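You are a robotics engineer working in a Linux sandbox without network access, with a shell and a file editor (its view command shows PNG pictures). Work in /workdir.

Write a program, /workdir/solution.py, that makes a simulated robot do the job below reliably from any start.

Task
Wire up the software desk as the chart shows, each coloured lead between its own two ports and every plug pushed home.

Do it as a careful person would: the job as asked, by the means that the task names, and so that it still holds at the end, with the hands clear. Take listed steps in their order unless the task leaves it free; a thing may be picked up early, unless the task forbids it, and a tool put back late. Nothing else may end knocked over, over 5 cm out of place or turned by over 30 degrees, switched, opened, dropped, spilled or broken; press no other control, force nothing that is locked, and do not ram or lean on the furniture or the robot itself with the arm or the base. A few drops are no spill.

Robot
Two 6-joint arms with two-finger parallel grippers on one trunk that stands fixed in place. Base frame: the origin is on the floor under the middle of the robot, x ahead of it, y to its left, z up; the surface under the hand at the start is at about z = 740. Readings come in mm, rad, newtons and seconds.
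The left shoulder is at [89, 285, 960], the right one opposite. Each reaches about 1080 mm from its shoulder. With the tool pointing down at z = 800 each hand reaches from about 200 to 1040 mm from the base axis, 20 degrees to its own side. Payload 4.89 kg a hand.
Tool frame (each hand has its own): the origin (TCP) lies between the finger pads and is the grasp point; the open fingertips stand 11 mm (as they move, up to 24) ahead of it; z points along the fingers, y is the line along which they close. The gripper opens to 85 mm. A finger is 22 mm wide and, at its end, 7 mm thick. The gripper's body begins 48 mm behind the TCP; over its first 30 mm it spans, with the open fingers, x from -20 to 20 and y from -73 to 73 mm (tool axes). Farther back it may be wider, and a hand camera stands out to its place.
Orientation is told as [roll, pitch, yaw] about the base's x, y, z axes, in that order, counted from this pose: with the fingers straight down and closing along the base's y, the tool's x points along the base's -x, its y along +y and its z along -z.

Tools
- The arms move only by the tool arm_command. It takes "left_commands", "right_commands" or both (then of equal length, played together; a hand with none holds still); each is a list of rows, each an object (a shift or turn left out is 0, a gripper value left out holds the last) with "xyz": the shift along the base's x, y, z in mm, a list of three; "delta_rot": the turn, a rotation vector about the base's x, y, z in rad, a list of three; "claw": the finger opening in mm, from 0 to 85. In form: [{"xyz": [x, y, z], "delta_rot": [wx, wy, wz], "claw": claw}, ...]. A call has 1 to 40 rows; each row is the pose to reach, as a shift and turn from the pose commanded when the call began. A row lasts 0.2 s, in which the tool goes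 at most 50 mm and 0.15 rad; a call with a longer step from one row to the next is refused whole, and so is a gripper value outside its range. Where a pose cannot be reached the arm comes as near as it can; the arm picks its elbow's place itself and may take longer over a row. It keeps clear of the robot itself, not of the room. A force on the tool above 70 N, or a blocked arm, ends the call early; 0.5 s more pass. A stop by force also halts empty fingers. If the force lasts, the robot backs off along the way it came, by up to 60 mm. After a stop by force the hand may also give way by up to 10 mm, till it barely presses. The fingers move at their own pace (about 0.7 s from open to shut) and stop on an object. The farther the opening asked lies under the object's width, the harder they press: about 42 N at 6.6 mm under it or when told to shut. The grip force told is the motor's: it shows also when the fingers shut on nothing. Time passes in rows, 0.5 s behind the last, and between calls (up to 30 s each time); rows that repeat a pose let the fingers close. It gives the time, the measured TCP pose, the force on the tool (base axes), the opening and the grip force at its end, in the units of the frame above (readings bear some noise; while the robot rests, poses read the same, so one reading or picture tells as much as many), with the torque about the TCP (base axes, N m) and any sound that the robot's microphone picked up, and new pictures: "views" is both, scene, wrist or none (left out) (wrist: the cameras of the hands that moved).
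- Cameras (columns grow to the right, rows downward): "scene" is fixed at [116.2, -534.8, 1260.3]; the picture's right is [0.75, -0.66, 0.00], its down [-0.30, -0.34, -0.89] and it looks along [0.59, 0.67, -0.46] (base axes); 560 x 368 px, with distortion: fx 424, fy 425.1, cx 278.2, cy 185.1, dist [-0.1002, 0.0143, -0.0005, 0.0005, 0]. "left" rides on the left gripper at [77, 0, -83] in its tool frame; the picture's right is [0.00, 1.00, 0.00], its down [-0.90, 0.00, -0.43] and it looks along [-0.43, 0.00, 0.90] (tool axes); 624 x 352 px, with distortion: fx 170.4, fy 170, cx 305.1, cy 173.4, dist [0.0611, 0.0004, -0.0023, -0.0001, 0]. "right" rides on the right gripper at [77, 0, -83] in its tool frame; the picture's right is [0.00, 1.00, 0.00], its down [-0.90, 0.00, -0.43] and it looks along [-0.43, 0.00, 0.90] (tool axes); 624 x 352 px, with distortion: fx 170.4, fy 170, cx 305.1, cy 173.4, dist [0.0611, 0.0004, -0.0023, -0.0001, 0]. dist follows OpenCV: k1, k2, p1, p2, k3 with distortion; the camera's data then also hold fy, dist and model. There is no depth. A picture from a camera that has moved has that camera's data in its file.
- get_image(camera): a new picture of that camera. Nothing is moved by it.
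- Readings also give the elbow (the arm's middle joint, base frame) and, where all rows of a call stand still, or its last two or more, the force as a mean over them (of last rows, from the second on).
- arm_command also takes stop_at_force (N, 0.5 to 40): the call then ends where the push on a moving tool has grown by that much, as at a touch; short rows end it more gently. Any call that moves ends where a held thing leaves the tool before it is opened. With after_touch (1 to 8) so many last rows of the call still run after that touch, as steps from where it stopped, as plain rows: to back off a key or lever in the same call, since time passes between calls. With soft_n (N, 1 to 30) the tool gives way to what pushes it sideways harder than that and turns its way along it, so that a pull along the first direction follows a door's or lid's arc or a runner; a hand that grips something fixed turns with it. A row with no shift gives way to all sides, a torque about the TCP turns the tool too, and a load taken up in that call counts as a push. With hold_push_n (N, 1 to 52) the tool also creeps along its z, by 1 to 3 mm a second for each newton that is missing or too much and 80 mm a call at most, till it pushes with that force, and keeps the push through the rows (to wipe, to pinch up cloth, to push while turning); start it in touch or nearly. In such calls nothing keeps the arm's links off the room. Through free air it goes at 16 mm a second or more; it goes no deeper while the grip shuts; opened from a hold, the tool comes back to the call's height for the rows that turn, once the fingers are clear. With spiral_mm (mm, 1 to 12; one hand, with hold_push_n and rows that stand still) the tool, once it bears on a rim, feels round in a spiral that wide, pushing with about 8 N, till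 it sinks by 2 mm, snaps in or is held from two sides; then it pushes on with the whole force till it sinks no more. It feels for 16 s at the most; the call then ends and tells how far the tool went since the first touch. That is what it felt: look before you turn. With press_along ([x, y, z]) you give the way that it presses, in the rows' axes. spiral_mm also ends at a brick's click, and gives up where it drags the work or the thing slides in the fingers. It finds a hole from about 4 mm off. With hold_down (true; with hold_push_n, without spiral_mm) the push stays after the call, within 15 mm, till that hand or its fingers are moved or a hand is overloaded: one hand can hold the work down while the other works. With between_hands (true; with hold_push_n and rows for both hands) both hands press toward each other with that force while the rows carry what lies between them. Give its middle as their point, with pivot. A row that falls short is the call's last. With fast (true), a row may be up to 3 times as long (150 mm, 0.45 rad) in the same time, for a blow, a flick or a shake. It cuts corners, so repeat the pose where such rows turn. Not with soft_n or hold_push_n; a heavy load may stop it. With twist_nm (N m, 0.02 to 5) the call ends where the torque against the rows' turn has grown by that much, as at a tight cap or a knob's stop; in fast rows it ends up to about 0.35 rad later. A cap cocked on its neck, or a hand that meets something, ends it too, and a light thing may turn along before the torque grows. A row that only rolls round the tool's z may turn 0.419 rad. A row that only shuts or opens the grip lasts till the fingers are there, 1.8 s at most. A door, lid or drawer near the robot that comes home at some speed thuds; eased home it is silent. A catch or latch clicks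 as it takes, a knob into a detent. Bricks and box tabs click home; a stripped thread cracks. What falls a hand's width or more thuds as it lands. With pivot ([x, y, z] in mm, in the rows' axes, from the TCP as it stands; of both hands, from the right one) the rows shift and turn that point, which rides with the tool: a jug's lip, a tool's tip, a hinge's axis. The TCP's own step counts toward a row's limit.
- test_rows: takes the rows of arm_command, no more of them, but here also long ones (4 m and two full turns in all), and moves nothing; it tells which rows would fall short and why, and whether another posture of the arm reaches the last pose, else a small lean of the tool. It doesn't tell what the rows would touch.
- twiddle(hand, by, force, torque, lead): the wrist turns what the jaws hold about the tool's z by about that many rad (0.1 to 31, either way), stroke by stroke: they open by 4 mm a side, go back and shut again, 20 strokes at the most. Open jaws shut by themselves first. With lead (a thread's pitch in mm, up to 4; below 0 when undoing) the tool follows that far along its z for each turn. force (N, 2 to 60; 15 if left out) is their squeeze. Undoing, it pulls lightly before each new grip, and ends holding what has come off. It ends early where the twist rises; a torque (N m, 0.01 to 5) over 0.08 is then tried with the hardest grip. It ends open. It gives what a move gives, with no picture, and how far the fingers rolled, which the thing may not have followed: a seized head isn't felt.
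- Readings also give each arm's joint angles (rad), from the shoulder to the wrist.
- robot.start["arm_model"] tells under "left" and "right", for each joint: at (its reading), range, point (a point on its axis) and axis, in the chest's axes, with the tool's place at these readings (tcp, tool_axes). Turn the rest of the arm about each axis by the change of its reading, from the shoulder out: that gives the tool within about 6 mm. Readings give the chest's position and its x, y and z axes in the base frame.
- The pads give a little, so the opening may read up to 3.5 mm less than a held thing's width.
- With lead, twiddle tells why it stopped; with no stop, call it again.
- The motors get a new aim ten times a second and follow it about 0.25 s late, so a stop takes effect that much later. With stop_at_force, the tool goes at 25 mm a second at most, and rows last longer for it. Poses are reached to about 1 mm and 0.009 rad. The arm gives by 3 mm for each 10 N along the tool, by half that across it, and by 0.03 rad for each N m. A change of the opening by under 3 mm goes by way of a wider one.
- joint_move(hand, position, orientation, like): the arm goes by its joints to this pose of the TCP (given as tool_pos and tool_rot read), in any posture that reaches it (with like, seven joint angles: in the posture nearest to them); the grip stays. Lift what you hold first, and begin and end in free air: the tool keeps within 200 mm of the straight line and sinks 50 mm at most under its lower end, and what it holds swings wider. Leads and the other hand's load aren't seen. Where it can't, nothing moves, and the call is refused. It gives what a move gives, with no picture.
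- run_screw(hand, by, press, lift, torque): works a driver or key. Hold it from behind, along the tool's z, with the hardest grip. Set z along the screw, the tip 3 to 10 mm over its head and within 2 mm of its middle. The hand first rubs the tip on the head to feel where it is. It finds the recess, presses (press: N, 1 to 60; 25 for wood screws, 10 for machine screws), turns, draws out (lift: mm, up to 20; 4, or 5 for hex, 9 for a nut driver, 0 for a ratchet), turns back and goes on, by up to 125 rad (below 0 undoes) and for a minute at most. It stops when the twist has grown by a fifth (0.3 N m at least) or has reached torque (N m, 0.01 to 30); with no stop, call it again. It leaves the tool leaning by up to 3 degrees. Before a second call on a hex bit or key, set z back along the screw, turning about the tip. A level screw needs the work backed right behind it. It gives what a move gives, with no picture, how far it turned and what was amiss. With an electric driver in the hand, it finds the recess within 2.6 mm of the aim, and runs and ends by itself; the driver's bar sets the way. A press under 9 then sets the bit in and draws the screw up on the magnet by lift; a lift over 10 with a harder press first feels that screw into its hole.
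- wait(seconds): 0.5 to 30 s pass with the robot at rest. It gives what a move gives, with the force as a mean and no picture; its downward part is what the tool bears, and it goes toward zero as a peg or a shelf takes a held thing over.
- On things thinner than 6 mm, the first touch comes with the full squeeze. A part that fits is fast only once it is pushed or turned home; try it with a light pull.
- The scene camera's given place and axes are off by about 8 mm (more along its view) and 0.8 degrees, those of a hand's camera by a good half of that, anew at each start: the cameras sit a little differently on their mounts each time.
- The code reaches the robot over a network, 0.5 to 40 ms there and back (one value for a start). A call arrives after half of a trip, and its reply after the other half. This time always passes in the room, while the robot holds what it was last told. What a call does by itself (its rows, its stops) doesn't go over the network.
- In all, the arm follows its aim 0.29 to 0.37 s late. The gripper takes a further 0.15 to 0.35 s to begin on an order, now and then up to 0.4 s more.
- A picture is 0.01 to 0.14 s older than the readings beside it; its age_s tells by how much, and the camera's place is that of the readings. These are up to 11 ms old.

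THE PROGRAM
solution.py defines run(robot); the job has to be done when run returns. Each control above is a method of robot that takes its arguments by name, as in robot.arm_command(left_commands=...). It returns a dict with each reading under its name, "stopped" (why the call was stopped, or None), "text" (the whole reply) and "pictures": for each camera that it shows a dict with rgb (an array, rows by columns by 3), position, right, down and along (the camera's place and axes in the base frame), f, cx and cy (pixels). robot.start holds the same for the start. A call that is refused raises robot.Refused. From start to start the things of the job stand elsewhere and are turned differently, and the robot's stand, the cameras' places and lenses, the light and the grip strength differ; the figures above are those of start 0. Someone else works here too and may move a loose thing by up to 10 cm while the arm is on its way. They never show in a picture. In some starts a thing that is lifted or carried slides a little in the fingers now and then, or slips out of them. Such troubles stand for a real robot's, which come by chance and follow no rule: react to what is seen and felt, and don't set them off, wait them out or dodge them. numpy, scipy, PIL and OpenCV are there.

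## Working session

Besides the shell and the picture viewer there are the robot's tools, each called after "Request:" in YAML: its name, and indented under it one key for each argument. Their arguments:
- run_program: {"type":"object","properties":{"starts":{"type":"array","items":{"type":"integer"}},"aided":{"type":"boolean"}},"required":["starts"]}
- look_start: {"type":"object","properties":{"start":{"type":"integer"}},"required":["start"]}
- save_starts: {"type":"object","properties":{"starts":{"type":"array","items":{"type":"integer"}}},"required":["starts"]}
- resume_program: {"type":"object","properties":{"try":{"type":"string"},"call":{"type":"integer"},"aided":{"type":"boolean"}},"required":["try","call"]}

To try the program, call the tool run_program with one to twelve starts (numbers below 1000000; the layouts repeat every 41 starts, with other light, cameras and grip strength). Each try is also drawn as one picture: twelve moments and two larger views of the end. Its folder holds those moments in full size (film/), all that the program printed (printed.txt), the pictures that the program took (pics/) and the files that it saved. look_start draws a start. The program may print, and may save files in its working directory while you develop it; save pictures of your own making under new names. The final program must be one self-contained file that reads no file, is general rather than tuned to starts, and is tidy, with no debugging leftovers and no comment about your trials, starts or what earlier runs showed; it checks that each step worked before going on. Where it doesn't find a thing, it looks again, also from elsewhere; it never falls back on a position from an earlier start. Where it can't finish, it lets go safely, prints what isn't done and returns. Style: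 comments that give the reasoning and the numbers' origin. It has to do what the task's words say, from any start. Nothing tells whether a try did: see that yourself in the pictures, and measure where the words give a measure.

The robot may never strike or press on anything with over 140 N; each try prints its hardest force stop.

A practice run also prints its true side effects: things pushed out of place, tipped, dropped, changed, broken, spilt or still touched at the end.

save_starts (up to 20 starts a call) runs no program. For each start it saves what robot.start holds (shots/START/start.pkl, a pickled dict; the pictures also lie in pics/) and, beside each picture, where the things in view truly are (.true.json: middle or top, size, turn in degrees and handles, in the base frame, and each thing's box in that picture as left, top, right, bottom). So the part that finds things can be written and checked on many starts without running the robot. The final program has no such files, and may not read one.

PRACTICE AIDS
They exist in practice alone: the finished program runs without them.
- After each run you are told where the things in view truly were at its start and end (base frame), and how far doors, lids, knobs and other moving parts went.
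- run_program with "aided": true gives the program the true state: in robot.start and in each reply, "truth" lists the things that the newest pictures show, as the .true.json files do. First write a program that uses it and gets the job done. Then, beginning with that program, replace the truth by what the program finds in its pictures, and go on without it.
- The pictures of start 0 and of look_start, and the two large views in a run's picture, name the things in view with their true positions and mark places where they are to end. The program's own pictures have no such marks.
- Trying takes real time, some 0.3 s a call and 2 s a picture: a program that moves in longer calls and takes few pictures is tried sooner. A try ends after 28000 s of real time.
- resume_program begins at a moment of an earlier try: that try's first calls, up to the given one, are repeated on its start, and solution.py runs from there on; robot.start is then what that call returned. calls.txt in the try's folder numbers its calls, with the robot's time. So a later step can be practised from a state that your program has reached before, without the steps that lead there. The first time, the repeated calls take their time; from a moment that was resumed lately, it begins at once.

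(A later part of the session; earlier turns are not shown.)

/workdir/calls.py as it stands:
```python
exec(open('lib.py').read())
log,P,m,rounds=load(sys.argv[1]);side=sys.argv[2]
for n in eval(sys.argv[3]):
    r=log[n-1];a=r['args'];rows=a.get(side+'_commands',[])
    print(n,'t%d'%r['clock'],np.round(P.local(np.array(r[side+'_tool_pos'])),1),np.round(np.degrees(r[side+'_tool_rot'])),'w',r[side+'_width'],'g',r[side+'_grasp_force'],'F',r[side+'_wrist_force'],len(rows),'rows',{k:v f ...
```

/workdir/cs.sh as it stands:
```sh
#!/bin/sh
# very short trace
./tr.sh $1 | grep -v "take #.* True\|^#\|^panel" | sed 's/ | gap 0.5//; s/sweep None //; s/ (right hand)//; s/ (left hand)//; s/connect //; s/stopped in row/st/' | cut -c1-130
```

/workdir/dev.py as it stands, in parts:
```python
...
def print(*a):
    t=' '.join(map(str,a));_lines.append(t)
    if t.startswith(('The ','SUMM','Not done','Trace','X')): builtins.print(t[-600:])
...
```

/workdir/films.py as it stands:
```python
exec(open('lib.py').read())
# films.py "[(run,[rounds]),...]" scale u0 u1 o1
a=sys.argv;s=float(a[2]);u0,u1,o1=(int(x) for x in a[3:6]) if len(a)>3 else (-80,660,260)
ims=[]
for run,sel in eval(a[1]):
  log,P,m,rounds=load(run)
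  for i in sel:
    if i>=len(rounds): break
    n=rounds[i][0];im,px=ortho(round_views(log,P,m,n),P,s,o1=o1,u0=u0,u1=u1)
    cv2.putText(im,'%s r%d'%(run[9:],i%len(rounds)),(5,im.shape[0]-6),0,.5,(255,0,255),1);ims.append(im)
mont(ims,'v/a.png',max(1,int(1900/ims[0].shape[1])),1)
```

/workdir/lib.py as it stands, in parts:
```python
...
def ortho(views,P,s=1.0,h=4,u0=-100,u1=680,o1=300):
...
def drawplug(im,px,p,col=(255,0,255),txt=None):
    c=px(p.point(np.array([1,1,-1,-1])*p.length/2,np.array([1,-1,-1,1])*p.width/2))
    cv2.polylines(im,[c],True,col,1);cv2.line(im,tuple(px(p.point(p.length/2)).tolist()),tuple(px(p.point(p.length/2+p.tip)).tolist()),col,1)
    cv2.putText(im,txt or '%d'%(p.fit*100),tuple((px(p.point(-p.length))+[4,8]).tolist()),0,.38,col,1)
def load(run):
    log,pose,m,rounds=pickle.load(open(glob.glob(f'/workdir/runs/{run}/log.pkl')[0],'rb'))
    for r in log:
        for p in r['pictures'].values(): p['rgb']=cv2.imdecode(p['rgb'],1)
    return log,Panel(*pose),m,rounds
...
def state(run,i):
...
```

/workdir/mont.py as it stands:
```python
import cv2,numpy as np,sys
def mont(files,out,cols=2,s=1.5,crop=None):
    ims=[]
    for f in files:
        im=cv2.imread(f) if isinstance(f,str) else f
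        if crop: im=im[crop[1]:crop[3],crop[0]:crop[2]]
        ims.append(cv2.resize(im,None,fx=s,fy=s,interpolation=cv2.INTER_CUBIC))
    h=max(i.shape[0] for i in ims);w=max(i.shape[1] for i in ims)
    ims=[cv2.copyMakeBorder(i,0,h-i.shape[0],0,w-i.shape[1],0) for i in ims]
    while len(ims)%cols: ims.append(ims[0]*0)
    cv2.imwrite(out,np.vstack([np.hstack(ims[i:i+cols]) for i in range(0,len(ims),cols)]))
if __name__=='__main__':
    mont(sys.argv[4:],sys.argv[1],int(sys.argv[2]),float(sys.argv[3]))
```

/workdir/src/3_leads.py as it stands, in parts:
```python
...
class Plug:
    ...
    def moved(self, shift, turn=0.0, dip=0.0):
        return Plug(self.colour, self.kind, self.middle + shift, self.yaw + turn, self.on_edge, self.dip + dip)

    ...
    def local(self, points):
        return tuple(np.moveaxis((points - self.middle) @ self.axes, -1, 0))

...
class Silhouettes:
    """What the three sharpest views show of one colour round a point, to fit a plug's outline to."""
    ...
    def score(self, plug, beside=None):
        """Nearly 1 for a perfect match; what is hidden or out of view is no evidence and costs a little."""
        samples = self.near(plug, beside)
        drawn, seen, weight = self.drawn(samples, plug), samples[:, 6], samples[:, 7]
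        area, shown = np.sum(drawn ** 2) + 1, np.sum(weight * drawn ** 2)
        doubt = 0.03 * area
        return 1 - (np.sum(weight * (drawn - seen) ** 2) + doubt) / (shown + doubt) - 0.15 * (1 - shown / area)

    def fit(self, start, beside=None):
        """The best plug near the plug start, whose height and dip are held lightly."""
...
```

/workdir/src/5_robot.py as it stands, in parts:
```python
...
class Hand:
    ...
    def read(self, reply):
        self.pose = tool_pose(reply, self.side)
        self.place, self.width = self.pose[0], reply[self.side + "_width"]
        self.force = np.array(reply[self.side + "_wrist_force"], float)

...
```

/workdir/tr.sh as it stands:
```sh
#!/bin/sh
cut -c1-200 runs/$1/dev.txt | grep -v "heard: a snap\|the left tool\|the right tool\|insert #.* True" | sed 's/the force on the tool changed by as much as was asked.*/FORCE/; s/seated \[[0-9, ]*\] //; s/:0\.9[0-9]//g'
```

```bash
cd /workdir; ./cs.sh 019_start53 | grep -v "FORCE$"; for r in 42 49; do echo == $r; ./cs.sh 019_start$r | grep -v "FORCE$" | tail -n +4 | cut -c1-100; done; grep -h -B3 -A2 "70\b.*N\|above" runs/019_start50/dev.txt | cut -c1-220 | head -12
```

```text
  8 blue right (358,124,6) yaw -33 back 16.5 tilt 15 sw 0 open 24 cost 1.1
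  0 red left (193,60,5) yaw -5 back 19.5 tilt 10 sw 0 open 20 cost 0.5
  2 red left (241,42,5) yaw -24 back 19.5 tilt 15 sw 0 open 20 cost 0.5
  INJ press 2
  PRESS 2 None
  4 blue left (323,96,6) yaw -35 back 16.5 tilt 21 sw 0 open 24 cost 1.0
  7 yellow right (538,32,5) yaw -10 back 19.5 tilt 15 sw 0 open 20 cost 1.1
  INJ unplug 0
     #106 heard: pop
  UNPLUG 0 None
  10 yellow right (577,38,4) yaw -37 back 19.5 tilt 15 sw 0 open 26 cost 1.7
  0 red left (-6,80,5) yaw 16 back 19.5 tilt 10 sw 0 open 20 cost 0.5
  3 black left (141,211,5) yaw -161 back 16.5 tilt 0 sw 180 open 16 cost 4.8
  9 white right (439,136,3) yaw -17 back 16.5 tilt 10 sw 0 open 22 cost 1.9
  INJ slide 9 [-0.9  0.  -5.5]
  11 white right (541,92,4) yaw -34 back 16.5 tilt 10 sw 0 open 22 cost 4.6
  6 green right (188,69,8) yaw 46 DIP12| gap 0.5 back 16.5 tilt 5 sw 0 open 15 cost 13.3
The green plug for speaker LINE: the fingers closed on 0.0 mm.
  5 green right (150,99,4) yaw 55 back 16.5 tilt 15 sw 0 open 19 cost 1.2
  INJ drop 5
    insert #220 False past home [-20.8  -0.4  -2.2] w 0.0
The green plug for tester AUDIO: it slipped from the fingers.
     #234 heard: pop
  UNPLUG 4 None
  4 blue left (164,119,7) yaw 41 DIP5| gap 0.5 back 16.5 tilt 5 sw 0 open 24 cost 1.7
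The blue plug for tester SERVICE: the fingers closed on 17.4 mm.
  1 black left (194,249,5) yaw 78 back 19.5 tilt 10 sw 0 open 20 cost 1.1
  4 blue left (167,122,6) yaw 48 DIP1| gap 0.5 back 16.5 tilt 5 sw 0 open 24 cost 1.9
  3 black left (179,161,5) yaw -64 back 19.5 tilt 10 sw 0 open 20 cost 0.5
     #316 heard: pop
  UNPLUG 4 None
  4 blue left (179,106,7) yaw 41 DIP5| gap 0.5 back 16.5 tilt 5 sw 0 open 24 cost 1.7
The blue plug for tester SERVICE: the fingers closed on 17.2 mm.
  4 blue left (178,108,6) yaw 40 DIP2| gap 0.5 back 16.5 tilt 10 sw 0 open 24 cost 1.7
The blue plug for tester SERVICE: the fingers closed on 17.2 mm.
  4 blue left (177,109,6) yaw 40 DIP1| gap 0.5 back 16.5 tilt 10 sw 0 open 24 cost 1.7
The blue plug for tester SERVICE: the fingers closed on 17.2 mm.
  TOW 4 (299,193,24) (404,202,31) None
  4 blue left (269,143,8) yaw 58 back 16.5 tilt 5 sw 0 open 24 cost 4.1
     #399 heard: pop
  UNPLUG 4 None
  4 blue left (178,105,6) yaw 35 DIP1| gap 0.5 back 16.5 tilt 10 sw 0 open 24 cost 1.5
  5 green right (207,52,7) yaw 31 DIP10| gap 0.5 sweep [ 12. -19.] back 19.5 tilt 10 sw 0 open 19 cost 12.0
The green plug for tester AUDIO: the fingers closed on 0.1 mm.
     #448 heard: pop
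  UNPLUG 4 None
  4 blue left (193,118,7) yaw 28 DIP6| gap 0.5 back 19.5 tilt 0 sw 0 open 24 cost 1.4
     #480 heard: pop
  UNPLUG 4 None
  4 blue left (180,99,8) yaw 26 DIP10| gap 0.5 back 19.5 tilt 0 sw 0 open 24 cost 1.6
     #512 heard: pop
  UNPLUG 4 None
  4 blue left (180,97,6) yaw 30 DIP1| gap 0.5 back 16.5 tilt 21 sw 0 open 24 cost 1.1
     #545 heard: pop
  UNPLUG 4 None
  5 green right (209,128,4) yaw 39 back 16.5 tilt 15 sw 0 open 19 cost 7.9
  TOW 6 (330,308,24) (246,244,31) None
  TOW 6 (310,217,24) (405,174,31) None
  6 green right (404,249,4) yaw 154 back 16.5 tilt 0 sw 180 open 19 cost 0.1
  6 green right (411,247,5) yaw -171 back 16.5 tilt 0 sw 180 open 19 cost 0.1
  6 green right (412,228,4) yaw 148 back 16.5 tilt 15 sw 0 open 19 cost 1.2
Not done: blue to tester SERVICE.
SUMMARY seated 11 tries {0: 3, 2: 2, 3: 2, 4: 12, 5: 10, 6: 6} tows 3 pops 8 clock 2406 real 3975 cpu 648
== 42
  3 black left (92,53,5) yaw -9 back 19.5 tilt 10 sw 0 open 20 cost 0.5
  INJ press 3
  PRESS 3 None
  2 red left (208,43,5) yaw -39 back 22.5 tilt 10 sw 0 open 20 cost 1.5
  7 yellow right (519,149,5) yaw -16 back 19.5 tilt 15 sw 0 open 20 cost 2.4
  INJ unplug 0
     #115 heard: pop
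  UNPLUG 0 None
  10 yellow right (557,152,4) yaw -70 DIP-1| gap 0.5 back 16.5 tilt 15 sw 0 open 26 cost 1.0
  11 white right (489,71,4) yaw -37 back 19.5 tilt 10 sw 0 open 26 cost 1.1
  8 blue right (361,134,6) yaw 25 back 16.5 tilt 15 sw 0 open 24 cost 1.1
  INJ slide 8 [ 1.6  0.  -2.1]
  0 red left (-4,83,5) yaw 28 back 19.5 tilt 10 sw 0 open 20 cost 0.5
  6 green right (276,108,4) yaw -2 back 19.5 tilt 10 sw 0 open 19 cost 3.5
    take #190 False off [-1.   0.1  8. ] w 10.9 F [0.2, 0.7, 1.4]
The green plug for speaker LINE: something was in the fingers' way.
  6 green right (276,107,4) yaw -2 back 16.5 tilt 15 sw 0 open 19 cost 3.1
    take #201 False off [-1.8 -0.4  7.8] w 10.8 F [0.6, 0.1, 0.7]
The green plug for speaker LINE: something was in the fingers' way.
  4 blue left (308,132,6) yaw 62 back 16.5 tilt 21 sw 0 open 24 cost 1.0
  INJ drop 4
    insert #216 False past home [-19.4   0.1  -1.9] w 0.0
The blue plug for tester SERVICE: it slipped from the fingers.
  4 blue left (225,28,6) yaw 32 back 19.5 tilt 21 sw 0 open 24 cost 1.6
  TOW 9 (438,71,24) (441,151,31) None
  6 green right (276,107,4) yaw -2 back 16.5 tilt 15 sw 0 open 19 cost 1.4
  5 green left (212,84,4) yaw 31 sweep [-12.  19.] back 16.5 tilt 15 sw 0 open 19 cost 8.1
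  TOW 9 (428,100,24) (496,180,31) None
     #298 heard: pop
  UNPLUG 8 None
     #305 heard: thud
  9 white right (393,43,3) yaw 27 back 16.5 tilt 10 sw 0 open 22 cost 1.9
  8 blue right (477,99,8) yaw -47 DIP9| gap 0.5 back 16.5 tilt 0 sw 0 open 20 cost 7.0
All twelve plugs are home.
SUMMARY seated 12 tries {0: 3, 3: 3, 4: 2, 8: 2, 6: 3, 9: 4} tows 2 pops 2 clock 1317 real 2363 cpu 
== 49
  INJ press 3
  PRESS 3 None
  ASIDE for 11: 9 white right (448,63,3) yaw -5 back 16.5 tilt 10 sw 0 open 22 cost 5.0
  10 yellow right (557,94,4) yaw -49 back 16.5 tilt 10 sw 0 open 26 cost 1.1
  4 blue left (307,43,6) yaw 32 back 19.5 tilt 21 sw 0 open 24 cost 1.5
  INJ unplug 8
     #117 heard: pop
  UNPLUG 8 None
  ASIDE for 6: 5 green left (221,86,4) yaw -12 sweep [  3. -17.] back 19.5 tilt 15 sw 0 open 19 cost
  6 green left (264,96,4) yaw -16 back 16.5 tilt 15 sw 0 open 19 cost 1.2
  0 red left (142,128,5) yaw -8 back 22.5 tilt 15 sw 0 open 20 cost 0.7
  11 white right (492,69,4) yaw -5 back 16.5 tilt 10 sw 0 open 26 cost 1.9
  INJ slide 11 [-0.7 -0.  -5.5]
  9 white right (429,30,3) yaw 11 back 16.5 tilt 10 sw 0 open 22 cost 2.4
  1 black left (-74,74,5) yaw 58 back 19.5 tilt 10 sw 0 open 20 cost 0.5
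  INJ drop 1
    insert #212 False past home [ 8.1  0.6 -1.7] w 0.2
The black plug for supply -: it slipped from the fingers.
  1 black left (45,30,5) yaw -15 back 22.5 tilt 15 sw 0 open 20 cost 1.2
  2 red left (188,121,5) yaw -23 back 19.5 tilt 10 sw 0 open 20 cost 0.5
     #253 heard: pop
  UNPLUG 4 None
  5 green left (192,47,4) yaw 18 back 19.5 tilt 15 sw 0 open 19 cost 1.5
  4 blue left (222,84,6) yaw 30 back 16.5 tilt 10 sw 0 open 24 cost 3.0
  8 blue right (394,80,6) yaw -30 back 16.5 tilt 10 sw 0 open 24 cost 7.3
All twelve plugs are home.
SUMMARY seated 12 tries {1: 2, 3: 2, 4: 2, 8: 3, 5: 3, 9: 2} tows 0 pops 2 clock 1191 real 2223 cpu 
    insert #231 True past home [-0.9  0.8  1. ] w 14.0
#236 r13 t=927 seated [0, 1, 2, 3, 4, 5, 6, 7] loose 8:0.87 10:0.94 9:0.73 11:0.91
  connect 10 yellow right (615,26,4) yaw -45 | gap 0.5 sweep None back 28.5 tilt 15 sw 10 open 29 cost 6.7
     #241 stopped in row 3 (right hand): the force on the tool passed its limit at 70 N (the readings are from after the stop)
    take #241 True off [-1.9  1.5  4.1] w 2.1 F [-1.6, 0.7, 3.9]
The yellow plug for hub 1: the fingers closed on 2.1 mm.
```

```bash
cd /workdir && python films.py "[('019_start53',range(8,36))]" 1.0 140 410 240
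```

```text
(no output)
```

View /workdir/v/a.png

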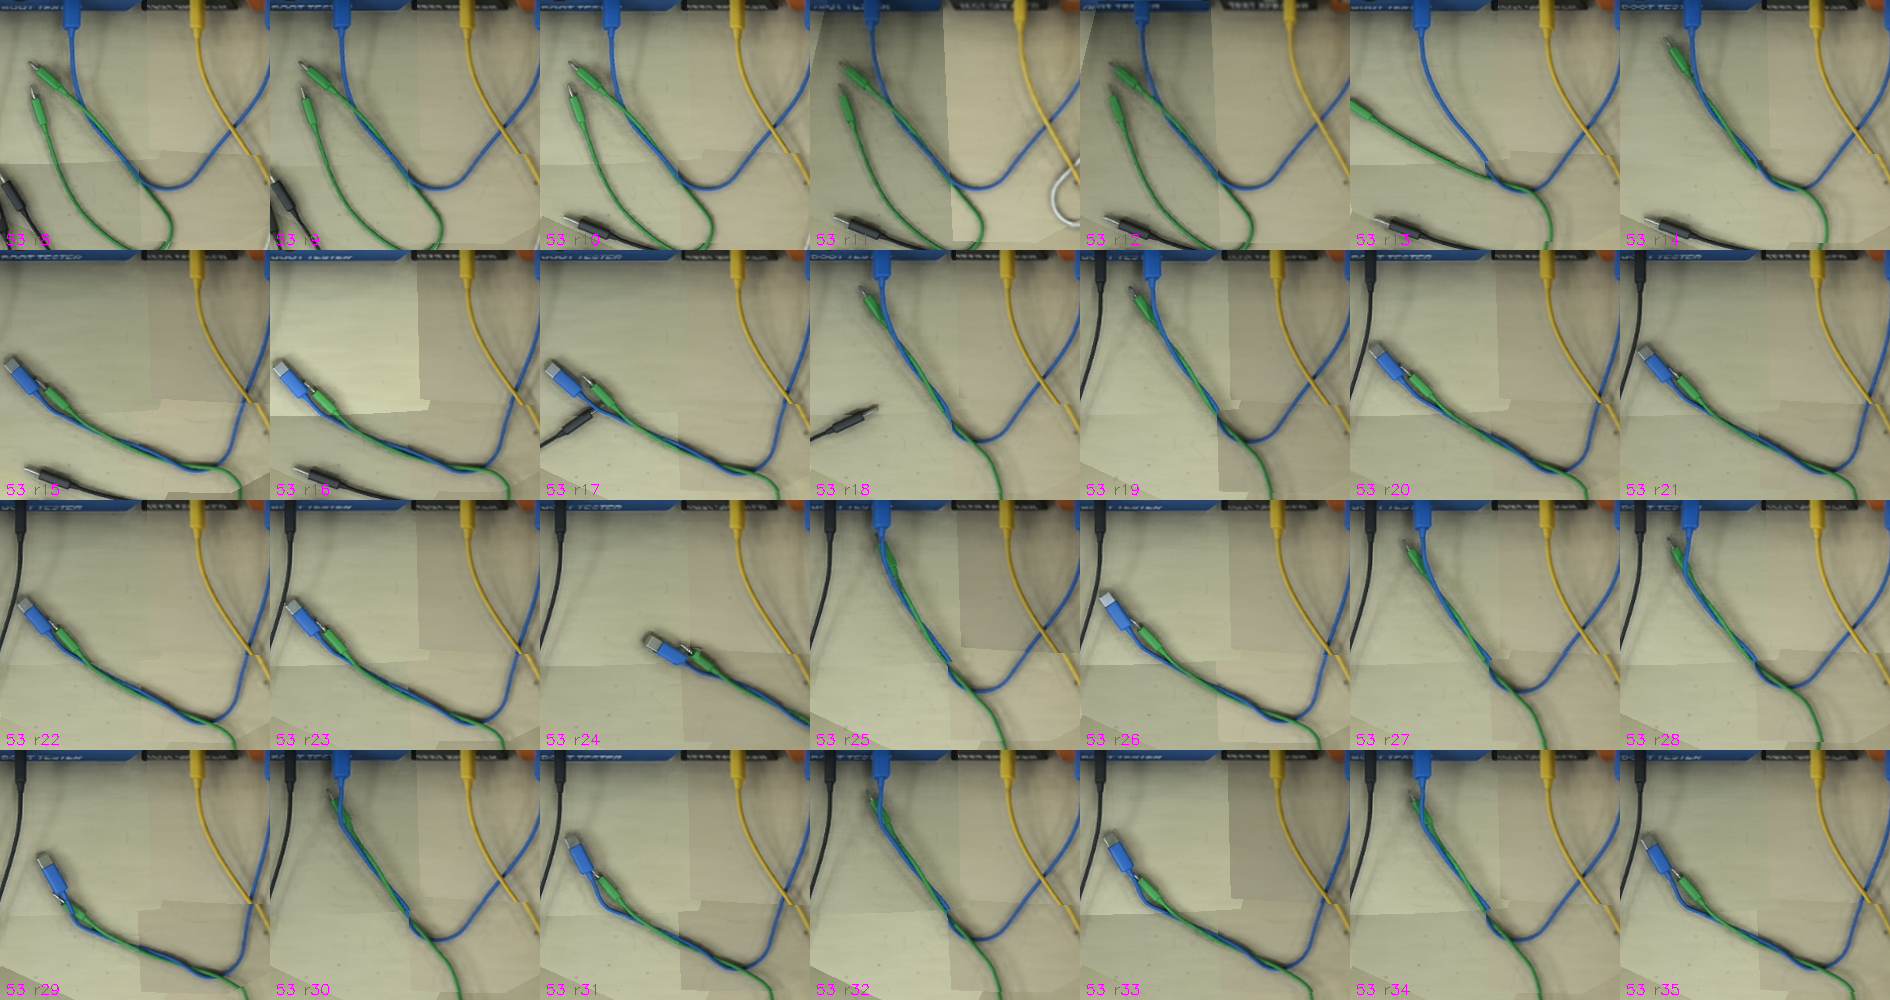

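```bash
cd /workdir && grep -l thud runs/01[6-9]*/dev.txt | tr '\n' ' '; echo; cat > c2.py <<'E'
exec(open('lib.py').read())
def raw(run): return pickle.load(open(f'runs/{run}/log.pkl','rb'))
for run in ('019_start42','019_start49'):
    log,pose,m,rounds=raw(run);last=None
    for r in log:
        for t in r.get('truth') or []:
            if 'barrel' in t['name']:
                cur=(tuple(np.round(t['middle'],1)),t.get('turn_deg',t.get('turned')))
                if cur!=last and t['middle'][2]>765: print(run,r['n'],cur if cur[1] is not None else t)
                last=cur
E
python c2.py | cut -c1-260 | head -30; python calls.py 019_start42 right "range(296,307)" | cut -c1-200;  python calls.py 019_start50 right "range(238,243)" | cut -c1-200
```

```text
runs/016_start16/dev.txt runs/016_start2/dev.txt runs/019_start42/dev.txt 
296 t1168 [417.5  26.5  52.8] [  0. -15.   0.] w 23.5 g 0.1 F [0.8, -0.8, -0.3] 7 rows {'stop_at_force': 5.0} []  []
297 t1170 [417.5  26.5  52.9] [ -0. -15.   0.] w 14.1 g 29.7 F [0.0, -0.6, 0.6] 3 rows {} [0.0]  []
298 t1173 [417.8  49.1  52.8] [ -0. -15.   0.] w 14.1 g 29.6 F [-0.2, 0.5, -0.2] 13 rows {'stop_at_force': 20.0} []  ['heard: pop']
299 t1176 [418.4  69.2  80.9] [ -1. -15.   0.] w 14.1 g 29.5 F [-0.4, -0.3, -0.5] 2 rows {'stop_at_force': 5.0} []  []
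300 t1179 [467.6  96.6  81. ] [ -1. -15.   0.] w 14.1 g 29.3 F [0.2, -0.5, -0.4] 3 rows {'stop_at_force': 10.0} []  []
301 t1183 [467.2  96.4  26.7] [ -0. -15.   0.] w 14.1 g 29.4 F [0.0, -0.5, -0.3] 15 rows {'stop_at_force': 5.0} []  []
302 t1184 [467.2  96.4  26.7] [ -0. -15.   0.] w 21.8 g 0.4 F [-0.3, 0.3, 0.7] 3 rows {} [22.1]  []
303 t1190 [466.6 108.1 154.7] [-0. -0.  0.] w 21.8 g 0.5 F [-0.1, 0.0, -0.1] 11 rows {'stop_at_force': 5.0} []  []
304 t1193 [439.7 203.1 171.3] [-0. -0.  0.] w 21.8 g 0.4 F [0.5, 0.5, -0.5] 11 rows {'views': 'wrist'} []  []
305 t1195 [370.1  73.7 172.2] [-0. -0.  0.] w 21.8 g 0.0 F [0.7, 0.4, 0.2] 7 rows {'views': 'wrist'} []  ['heard: thud']
306 t1197 [540.4  33.1 171.8] [ 0. -0.  0.] w 21.8 g 0.1 F [-0.6, -0.2, 0.5] 6 rows {'views': 'wrist'} []  []
238 t950 [593.1  52.3  75.9] [ -0. -15. -36.] w 30.0 g 0.1 F [0.9, 0.3, 0.0] 6 rows {'views': 'wrist'} []  []
239 t953 [597.8  44.5  39.7] [ -0. -15. -36.] w 30.0 g 0.0 F [0.2, 0.2, -0.5] 9 rows {'stop_at_force': 5.0} []  []
240 t955 [599.6  41.9  26.6] [ -0. -15. -36.] w 30.0 g 0.1 F [-0.6, -0.6, -0.6] 7 rows {'stop_at_force': 5.0} []  []
241 t957 [598.9  42.8  30.6] [ -0. -15. -36.] w 2.1 g 39.8 F [-1.6, 0.7, 3.9] 3 rows {} [0.0] stopped in row 3 (right hand): the force on the to []
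242 t958 [598.7  42.4  30.7] [ -0. -15. -36.] w 9.8 g 0.1 F [0.0, 0.5, 3.4] 3 rows {} [10.1]  []Traceback (most recent call last):
  File "/workdir/c2.py", line 8, in <module>
    cur=(tuple(np.round(t['middle'],1)),t.get('turn_deg',t.get('turned')))
                        ~^^^^^^^^^^
KeyError: 'middle'
```

```bash
cd /workdir && cat > c2.py <<'E'
exec(open('lib.py').read())
def raw(run): return pickle.load(open(f'runs/{run}/log.pkl','rb'))
log,pose,m,rounds=raw('019_start42')
print([t for r in log[:30] for t in (r.get('truth') or []) if 'barrel' in t['name']][0])
for run in ('019_start42','019_start49'):
    log,pose,m,rounds=raw(run);last=None
    for r in log:
        for t in r.get('truth') or []:
            if 'barrel' in t['name']:
                k=[k for k in t if 'middle' in k][0];k2=[k for k in t if 'turn' in k][0]
                cur=(np.round(t[k],1).tolist(),t[k2])
                if cur!=last and t[k][2]>765: print(run,r['n'],cur)
                last=cur
ims=[]
for run in ('019_start42','016_start16','016_start2'):
    log,pose,m,rounds=raw(run)
    n=[r['n'] for r in log if 'thud' in r['text']];print(run,n,[r[0] for r in rounds if abs(r[0]-n[0])<25])
    for r in log[n[0]-2:n[0]]:
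        for c,p in r['pictures'].items(): ims.append(cv2.imdecode(p['rgb'],1)[:,:,::-1].copy());cv2.putText(ims[-1],'%s %d %s'%(run,r['n'],c),(5,15),0,.5,(255,0,255),1)
mont(ims,'v/a.png',3,1)
E
python c2.py | cut -c1-260 | head -50
```

```text
{'name': 'yellow barrel plug', 'centre': [685.0, -233.0, 745.0], 'size': [10.0, 10.0, 38.0], 'yaw': -106.0, 'tilt': 90, 'foot_top_z': [740.0, 750.0]}Traceback (most recent call last):
  File "/workdir/c2.py", line 10, in <module>
    k=[k for k in t if 'middle' in k][0];k2=[k for k in t if 'turn' in k][0]
      ~~~~~~~~~~~~~~~~~~~~~~~~~~~~~~~^^^
IndexError: list index out of range
```

View /workdir/v/a.png

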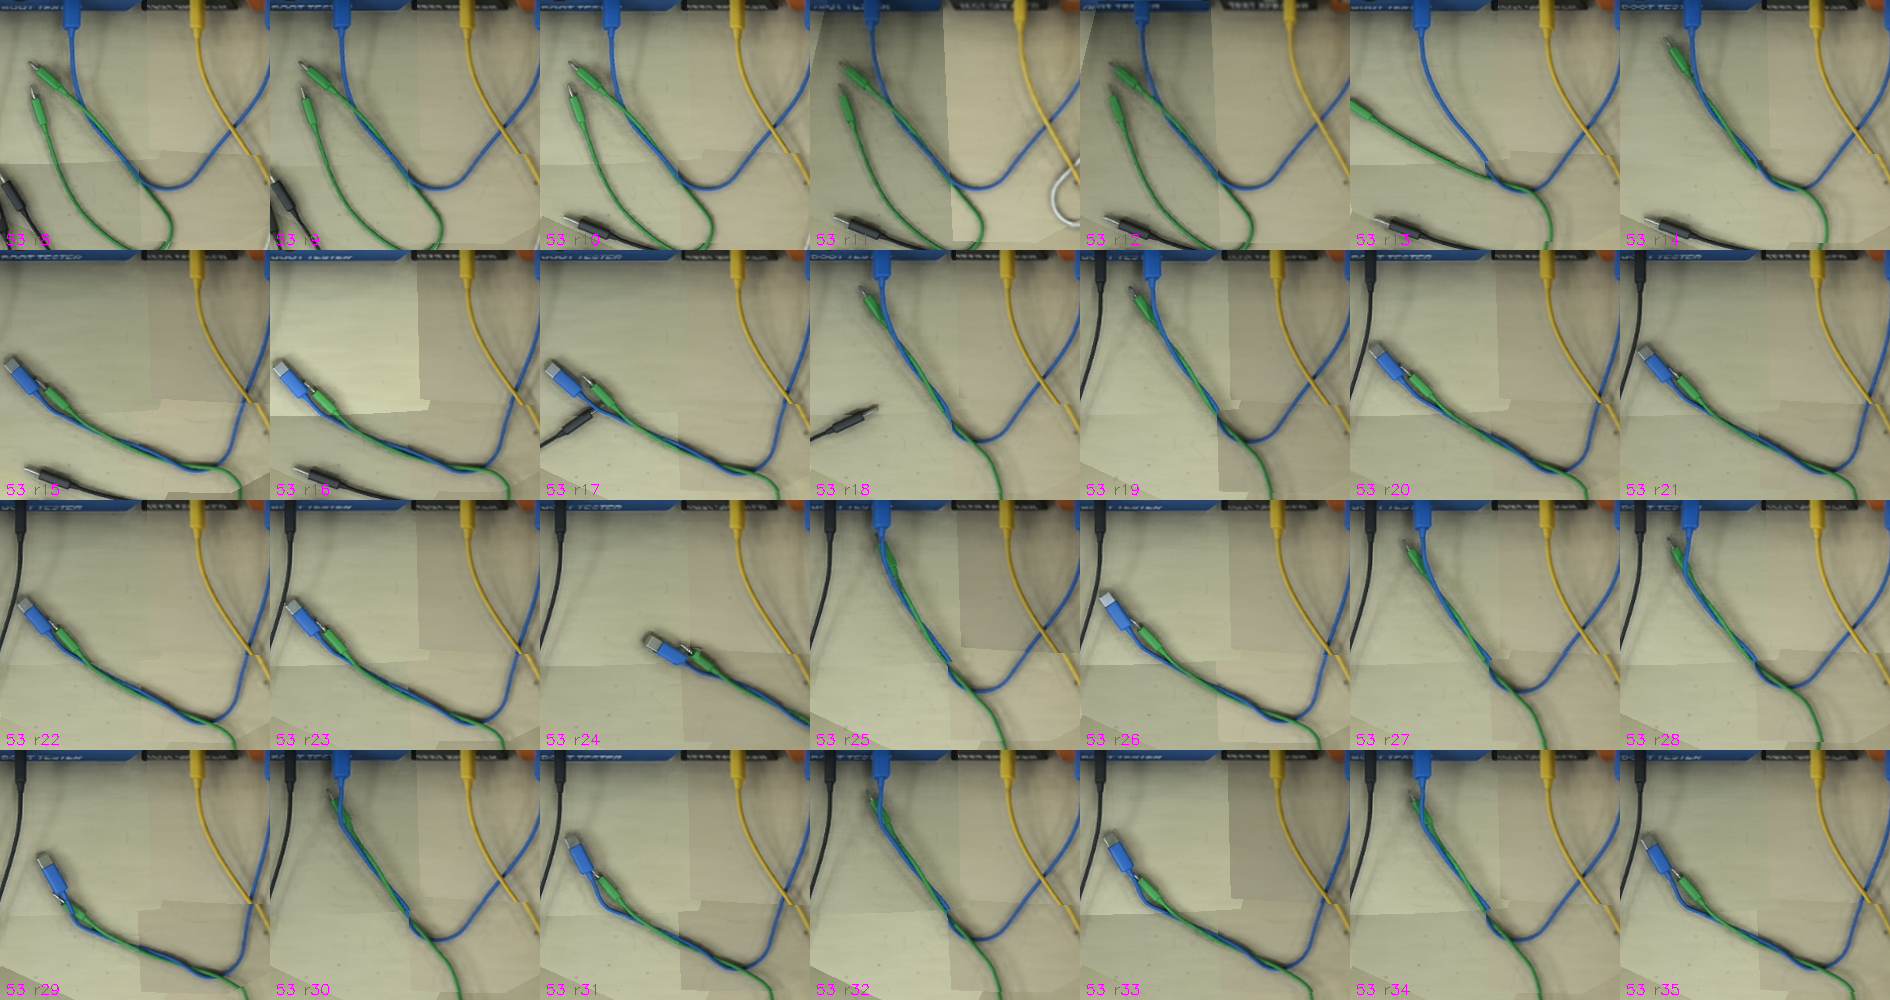

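```bash
cd /workdir && sed -i "s/k=\[k for k in t if 'middle' in k\]\[0\];k2=.*/k='centre';k2='yaw'/" c2.py && sed -i "s/cur=(np.round(t\[k\],1).tolist(),t\[k2\])/cur=(np.round(t[k],1).tolist(),t[k2],t['tilt'])/" c2.py && python c2.py | cut -c1-260 | tail -n +2 | head -50
```

```text
019_start42 98 ([671.0, -229.0, 798.0], -107.0, 90)
019_start42 99 ([793.0, -66.0, 799.0], -90.0, 90)
019_start42 100 ([805.0, -64.0, 771.0], -90.0, 93)
019_start42 101 ([805.0, -63.0, 771.0], -90.0, 93)
019_start42 102 ([806.0, -64.0, 771.0], -90.0, 93)
019_start42 104 ([821.0, -65.0, 772.0], -90.0, 90)
019_start42 285 ([820.0, -66.0, 772.0], -83.0, 91)
019_start42 286 ([820.0, -67.0, 772.0], -82.0, 91)
019_start42 287 ([820.0, -67.0, 772.0], -81.0, 89)
019_start42 288 ([820.0, -66.0, 772.0], -84.0, 90)
019_start42 298 ([820.0, -66.0, 772.0], -85.0, 90)
019_start42 317 ([820.0, -66.0, 772.0], -86.0, 90)
019_start49 48 ([783.0, -153.0, 798.0], -83.0, 90)
019_start49 49 ([843.0, 35.0, 801.0], -90.0, 90)
019_start49 50 ([855.0, 35.0, 771.0], -90.0, 93)
019_start49 51 ([871.0, 35.0, 772.0], -90.0, 89)
019_start49 52 ([871.0, 35.0, 772.0], -90.0, 90)
019_start49 297 ([871.0, 34.0, 771.0], -87.0, 94)
019_start49 298 ([870.0, 34.0, 771.0], -86.0, 96)
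019_start49 301 ([870.0, 34.0, 771.0], -87.0, 94)
019_start42 [305] [292, 306, 323]
016_start16 [210] [186, 200, 211, 225]
016_start2 [183] [160, 167, 174, 185, 200, 207]
```

View /workdir/v/a.png

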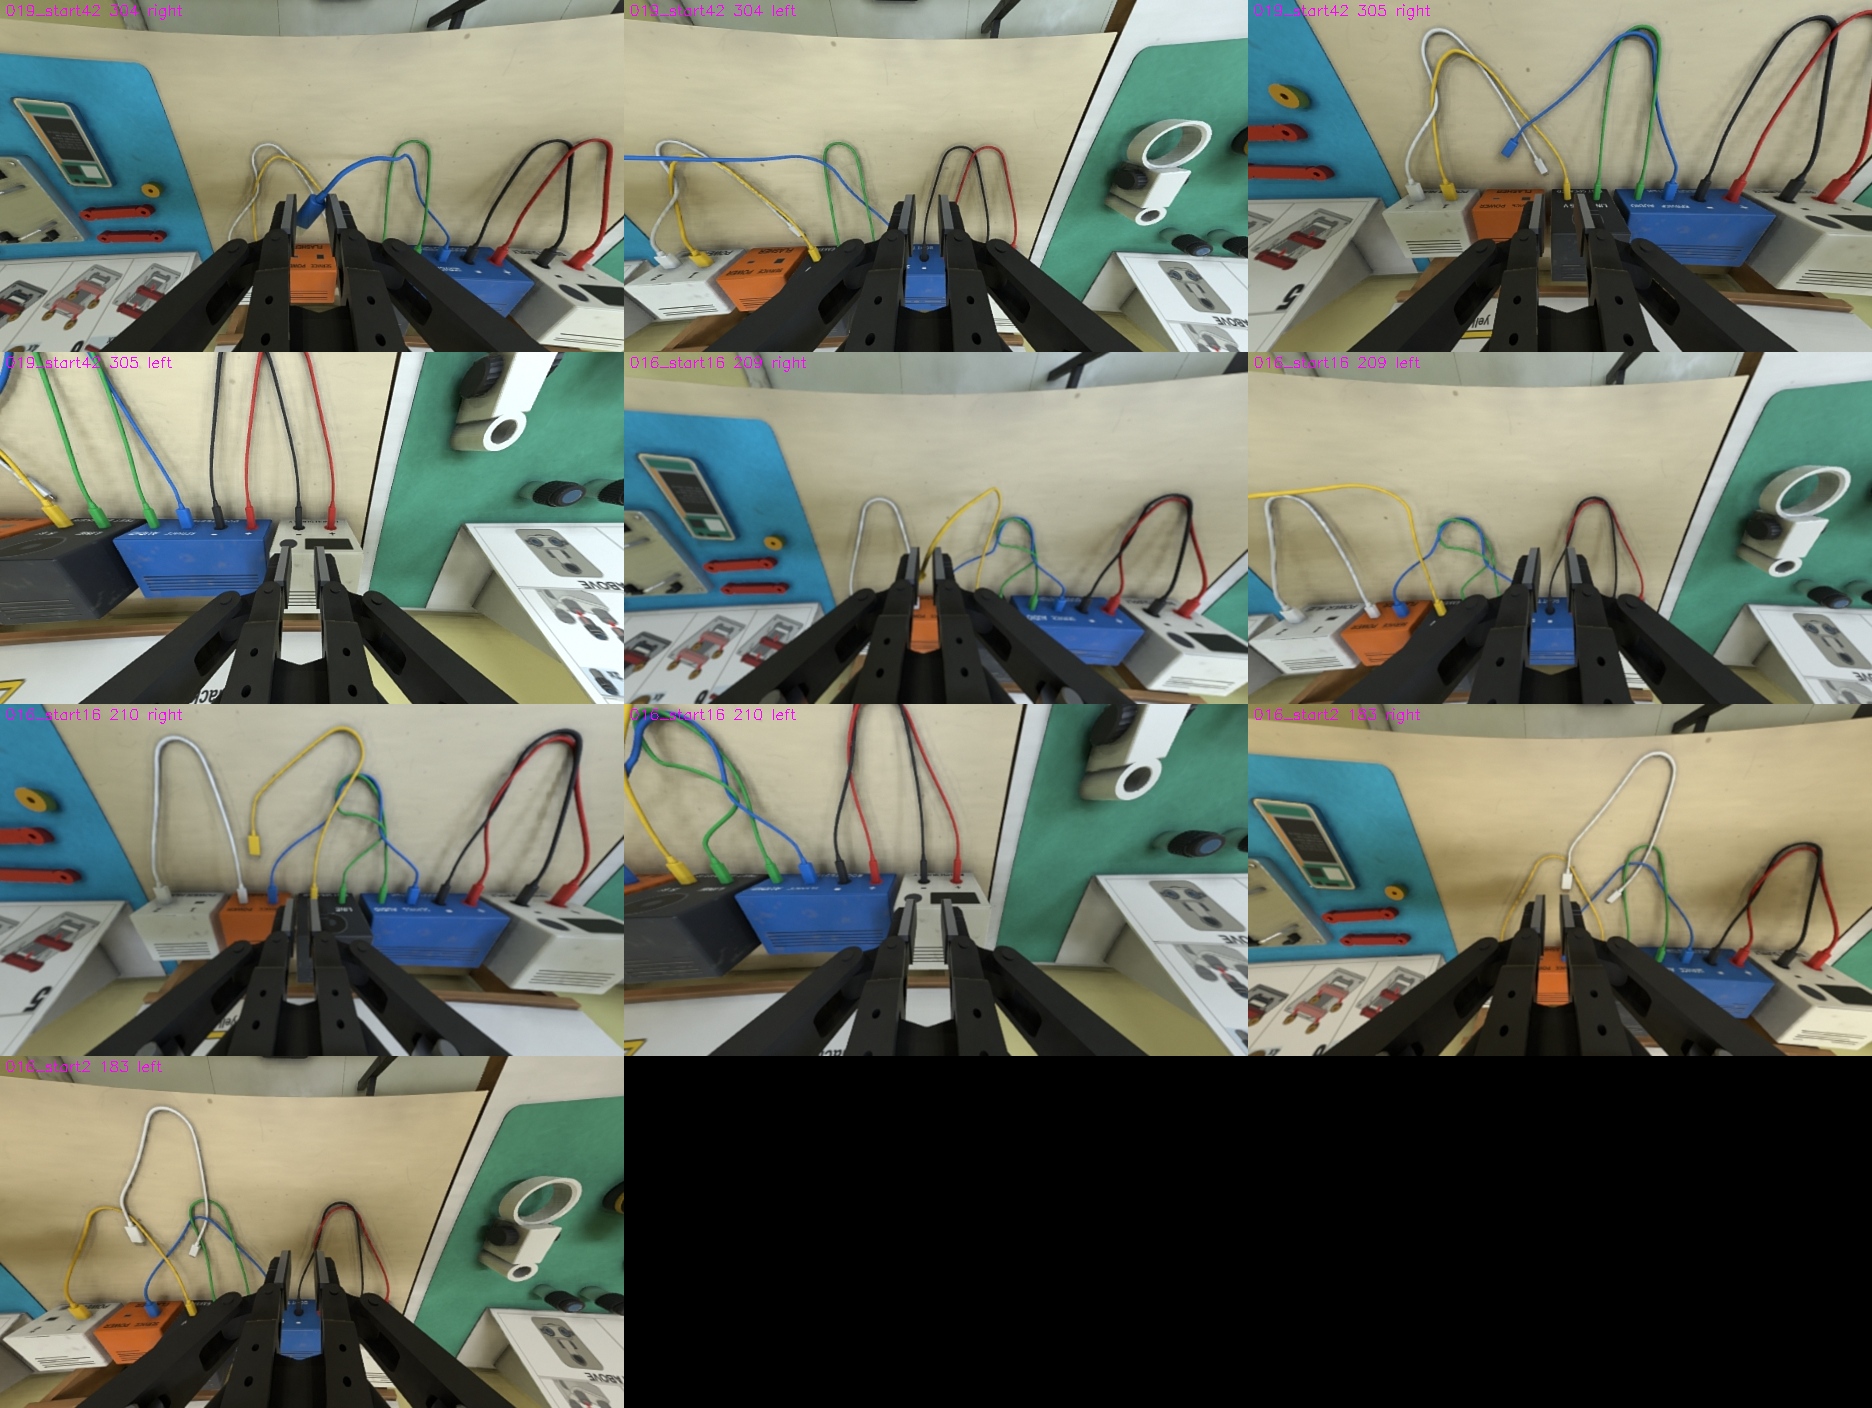

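```bash
cd /workdir && grep -ho "passed its limit at [0-9]* N" runs/*/dev.txt runs/*/printed.txt 2>/dev/null | sort | uniq -c; cat > c3.py <<'E'
exec(open('lib.py').read())
# rolled-over plugs: truth yaw against detected heading
n=0
for f in sorted(glob.glob('runs/01[6-9]_*/log.pkl')):
    log,pose,m,rounds=pickle.load(open(f,'rb'));seen=set()
    for i,(k,seated,loose) in enumerate(rounds):
        tr=log[k-1].get('truth') or []
        for port,p in loose.items():
            c=[t for t in tr if t['name'].startswith(p[0]) and 'plug' in t['name'] and np.linalg.norm(np.array(t['centre'])-p[2])<12]
            if len(c)==1:
                n+=1;d=(c[0]['yaw']+90-np.degrees(p[3])+180)%360-180
                if abs(d)>45 and port not in seen: seen.add(port);print(f[5:-8],i,port,p[1],'edge' if p[4] else '',round(d),c[0]['size'],c[0].get('foot_top_z'))
print(n)
E
python c3.py
```

```text
      4 passed its limit at 70 N
016_start1 3 3 banana  -173 [10.0, 10.0, 49.0] [740.0, 750.0]
016_start10 1 0 banana  178 [10.0, 10.0, 49.0] [740.0, 750.0]
016_start11 15 3 banana  173 [10.0, 10.0, 49.0] [736.0, 758.0]
016_start12 23 6 audio  -46 [9.0, 9.0, 41.0] [736.0, 757.0]
017_start15 2 3 banana  -174 [10.0, 10.0, 49.0] [740.0, 750.0]
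018_start11 14 3 banana  179 [10.0, 10.0, 49.0] [740.0, 750.0]
018_start57 4 5 audio  179 [9.0, 9.0, 41.0] [740.0, 750.0]
019_start53 3 3 banana  179 [10.0, 10.0, 49.0] [740.0, 750.0]
019_start53 13 5 audio  -180 [9.0, 9.0, 41.0] [740.0, 749.0]
019_start53 38 6 audio  179 [9.0, 9.0, 41.0] [739.0, 752.0]
3565
```

```bash
cd /workdir && cat > c4.py <<'E'
exec(open('lib.py').read())
from multiprocessing import Pool
cases=[('016_start1',3,3),('016_start10',1,0),('017_start15',2,3),('018_start11',14,3),('018_start57',4,5),('019_start53',3,3),('019_start53',8,3),('019_start53',13,5)]
def work(a):
    run,i,k=a;ob,vs,P=state(run,i);p=ob.loose[k];u,o,_=P.local(p.middle)
    im,px=ortho(vs,P,2.5,u0=u-45,u1=u+45,o1=o+60);
    for q in ob.loose.values(): drawplug(im,px,q)
    other=[q for q in ob.loose.values() if q.colour==p.colour and q is not p]
    S=Silhouettes(vs,p.colour,p.middle);r=S.fit(p.moved(0,np.pi));rb=S.fit(p.moved(0,np.pi),other[0]) if other else r
    return im[-270:],'%s yaw %d fit %.2f alone %.2f | reversed alone %.2f beside %.2f'%(a,np.degrees(p.yaw),p.fit,S.score(p),r.fit,rb.fit)
R=Pool(2).map(work,cases)
for r in R: print(r[1])
mont([r[0][:, :225] for r in R],'v/a.png',8,1)
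E
python c4.py
```

```text
('016_start1', 3, 3) yaw 17 fit 0.76 alone 0.84 | reversed alone 0.70 beside 0.70
('016_start10', 1, 0) yaw -13 fit 0.85 alone 0.85 | reversed alone 0.67 beside 0.67
('017_start15', 2, 3) yaw -171 fit 0.87 alone 0.67 | reversed alone 0.79 beside 0.79
('018_start11', 14, 3) yaw -117 fit 0.66 alone 0.66 | reversed alone 0.65 beside 0.79
('018_start57', 4, 5) yaw -112 fit 0.73 alone 0.73 | reversed alone 0.66 beside 0.91
('019_start53', 3, 3) yaw -161 fit 0.64 alone 0.65 | reversed alone 0.55 beside 0.83
('019_start53', 8, 3) yaw 31 fit 0.89 alone 0.86 | reversed alone 0.70 beside 0.70
('019_start53', 13, 5) yaw 55 fit 0.94 alone 0.94 | reversed alone 0.69 beside 0.69
```

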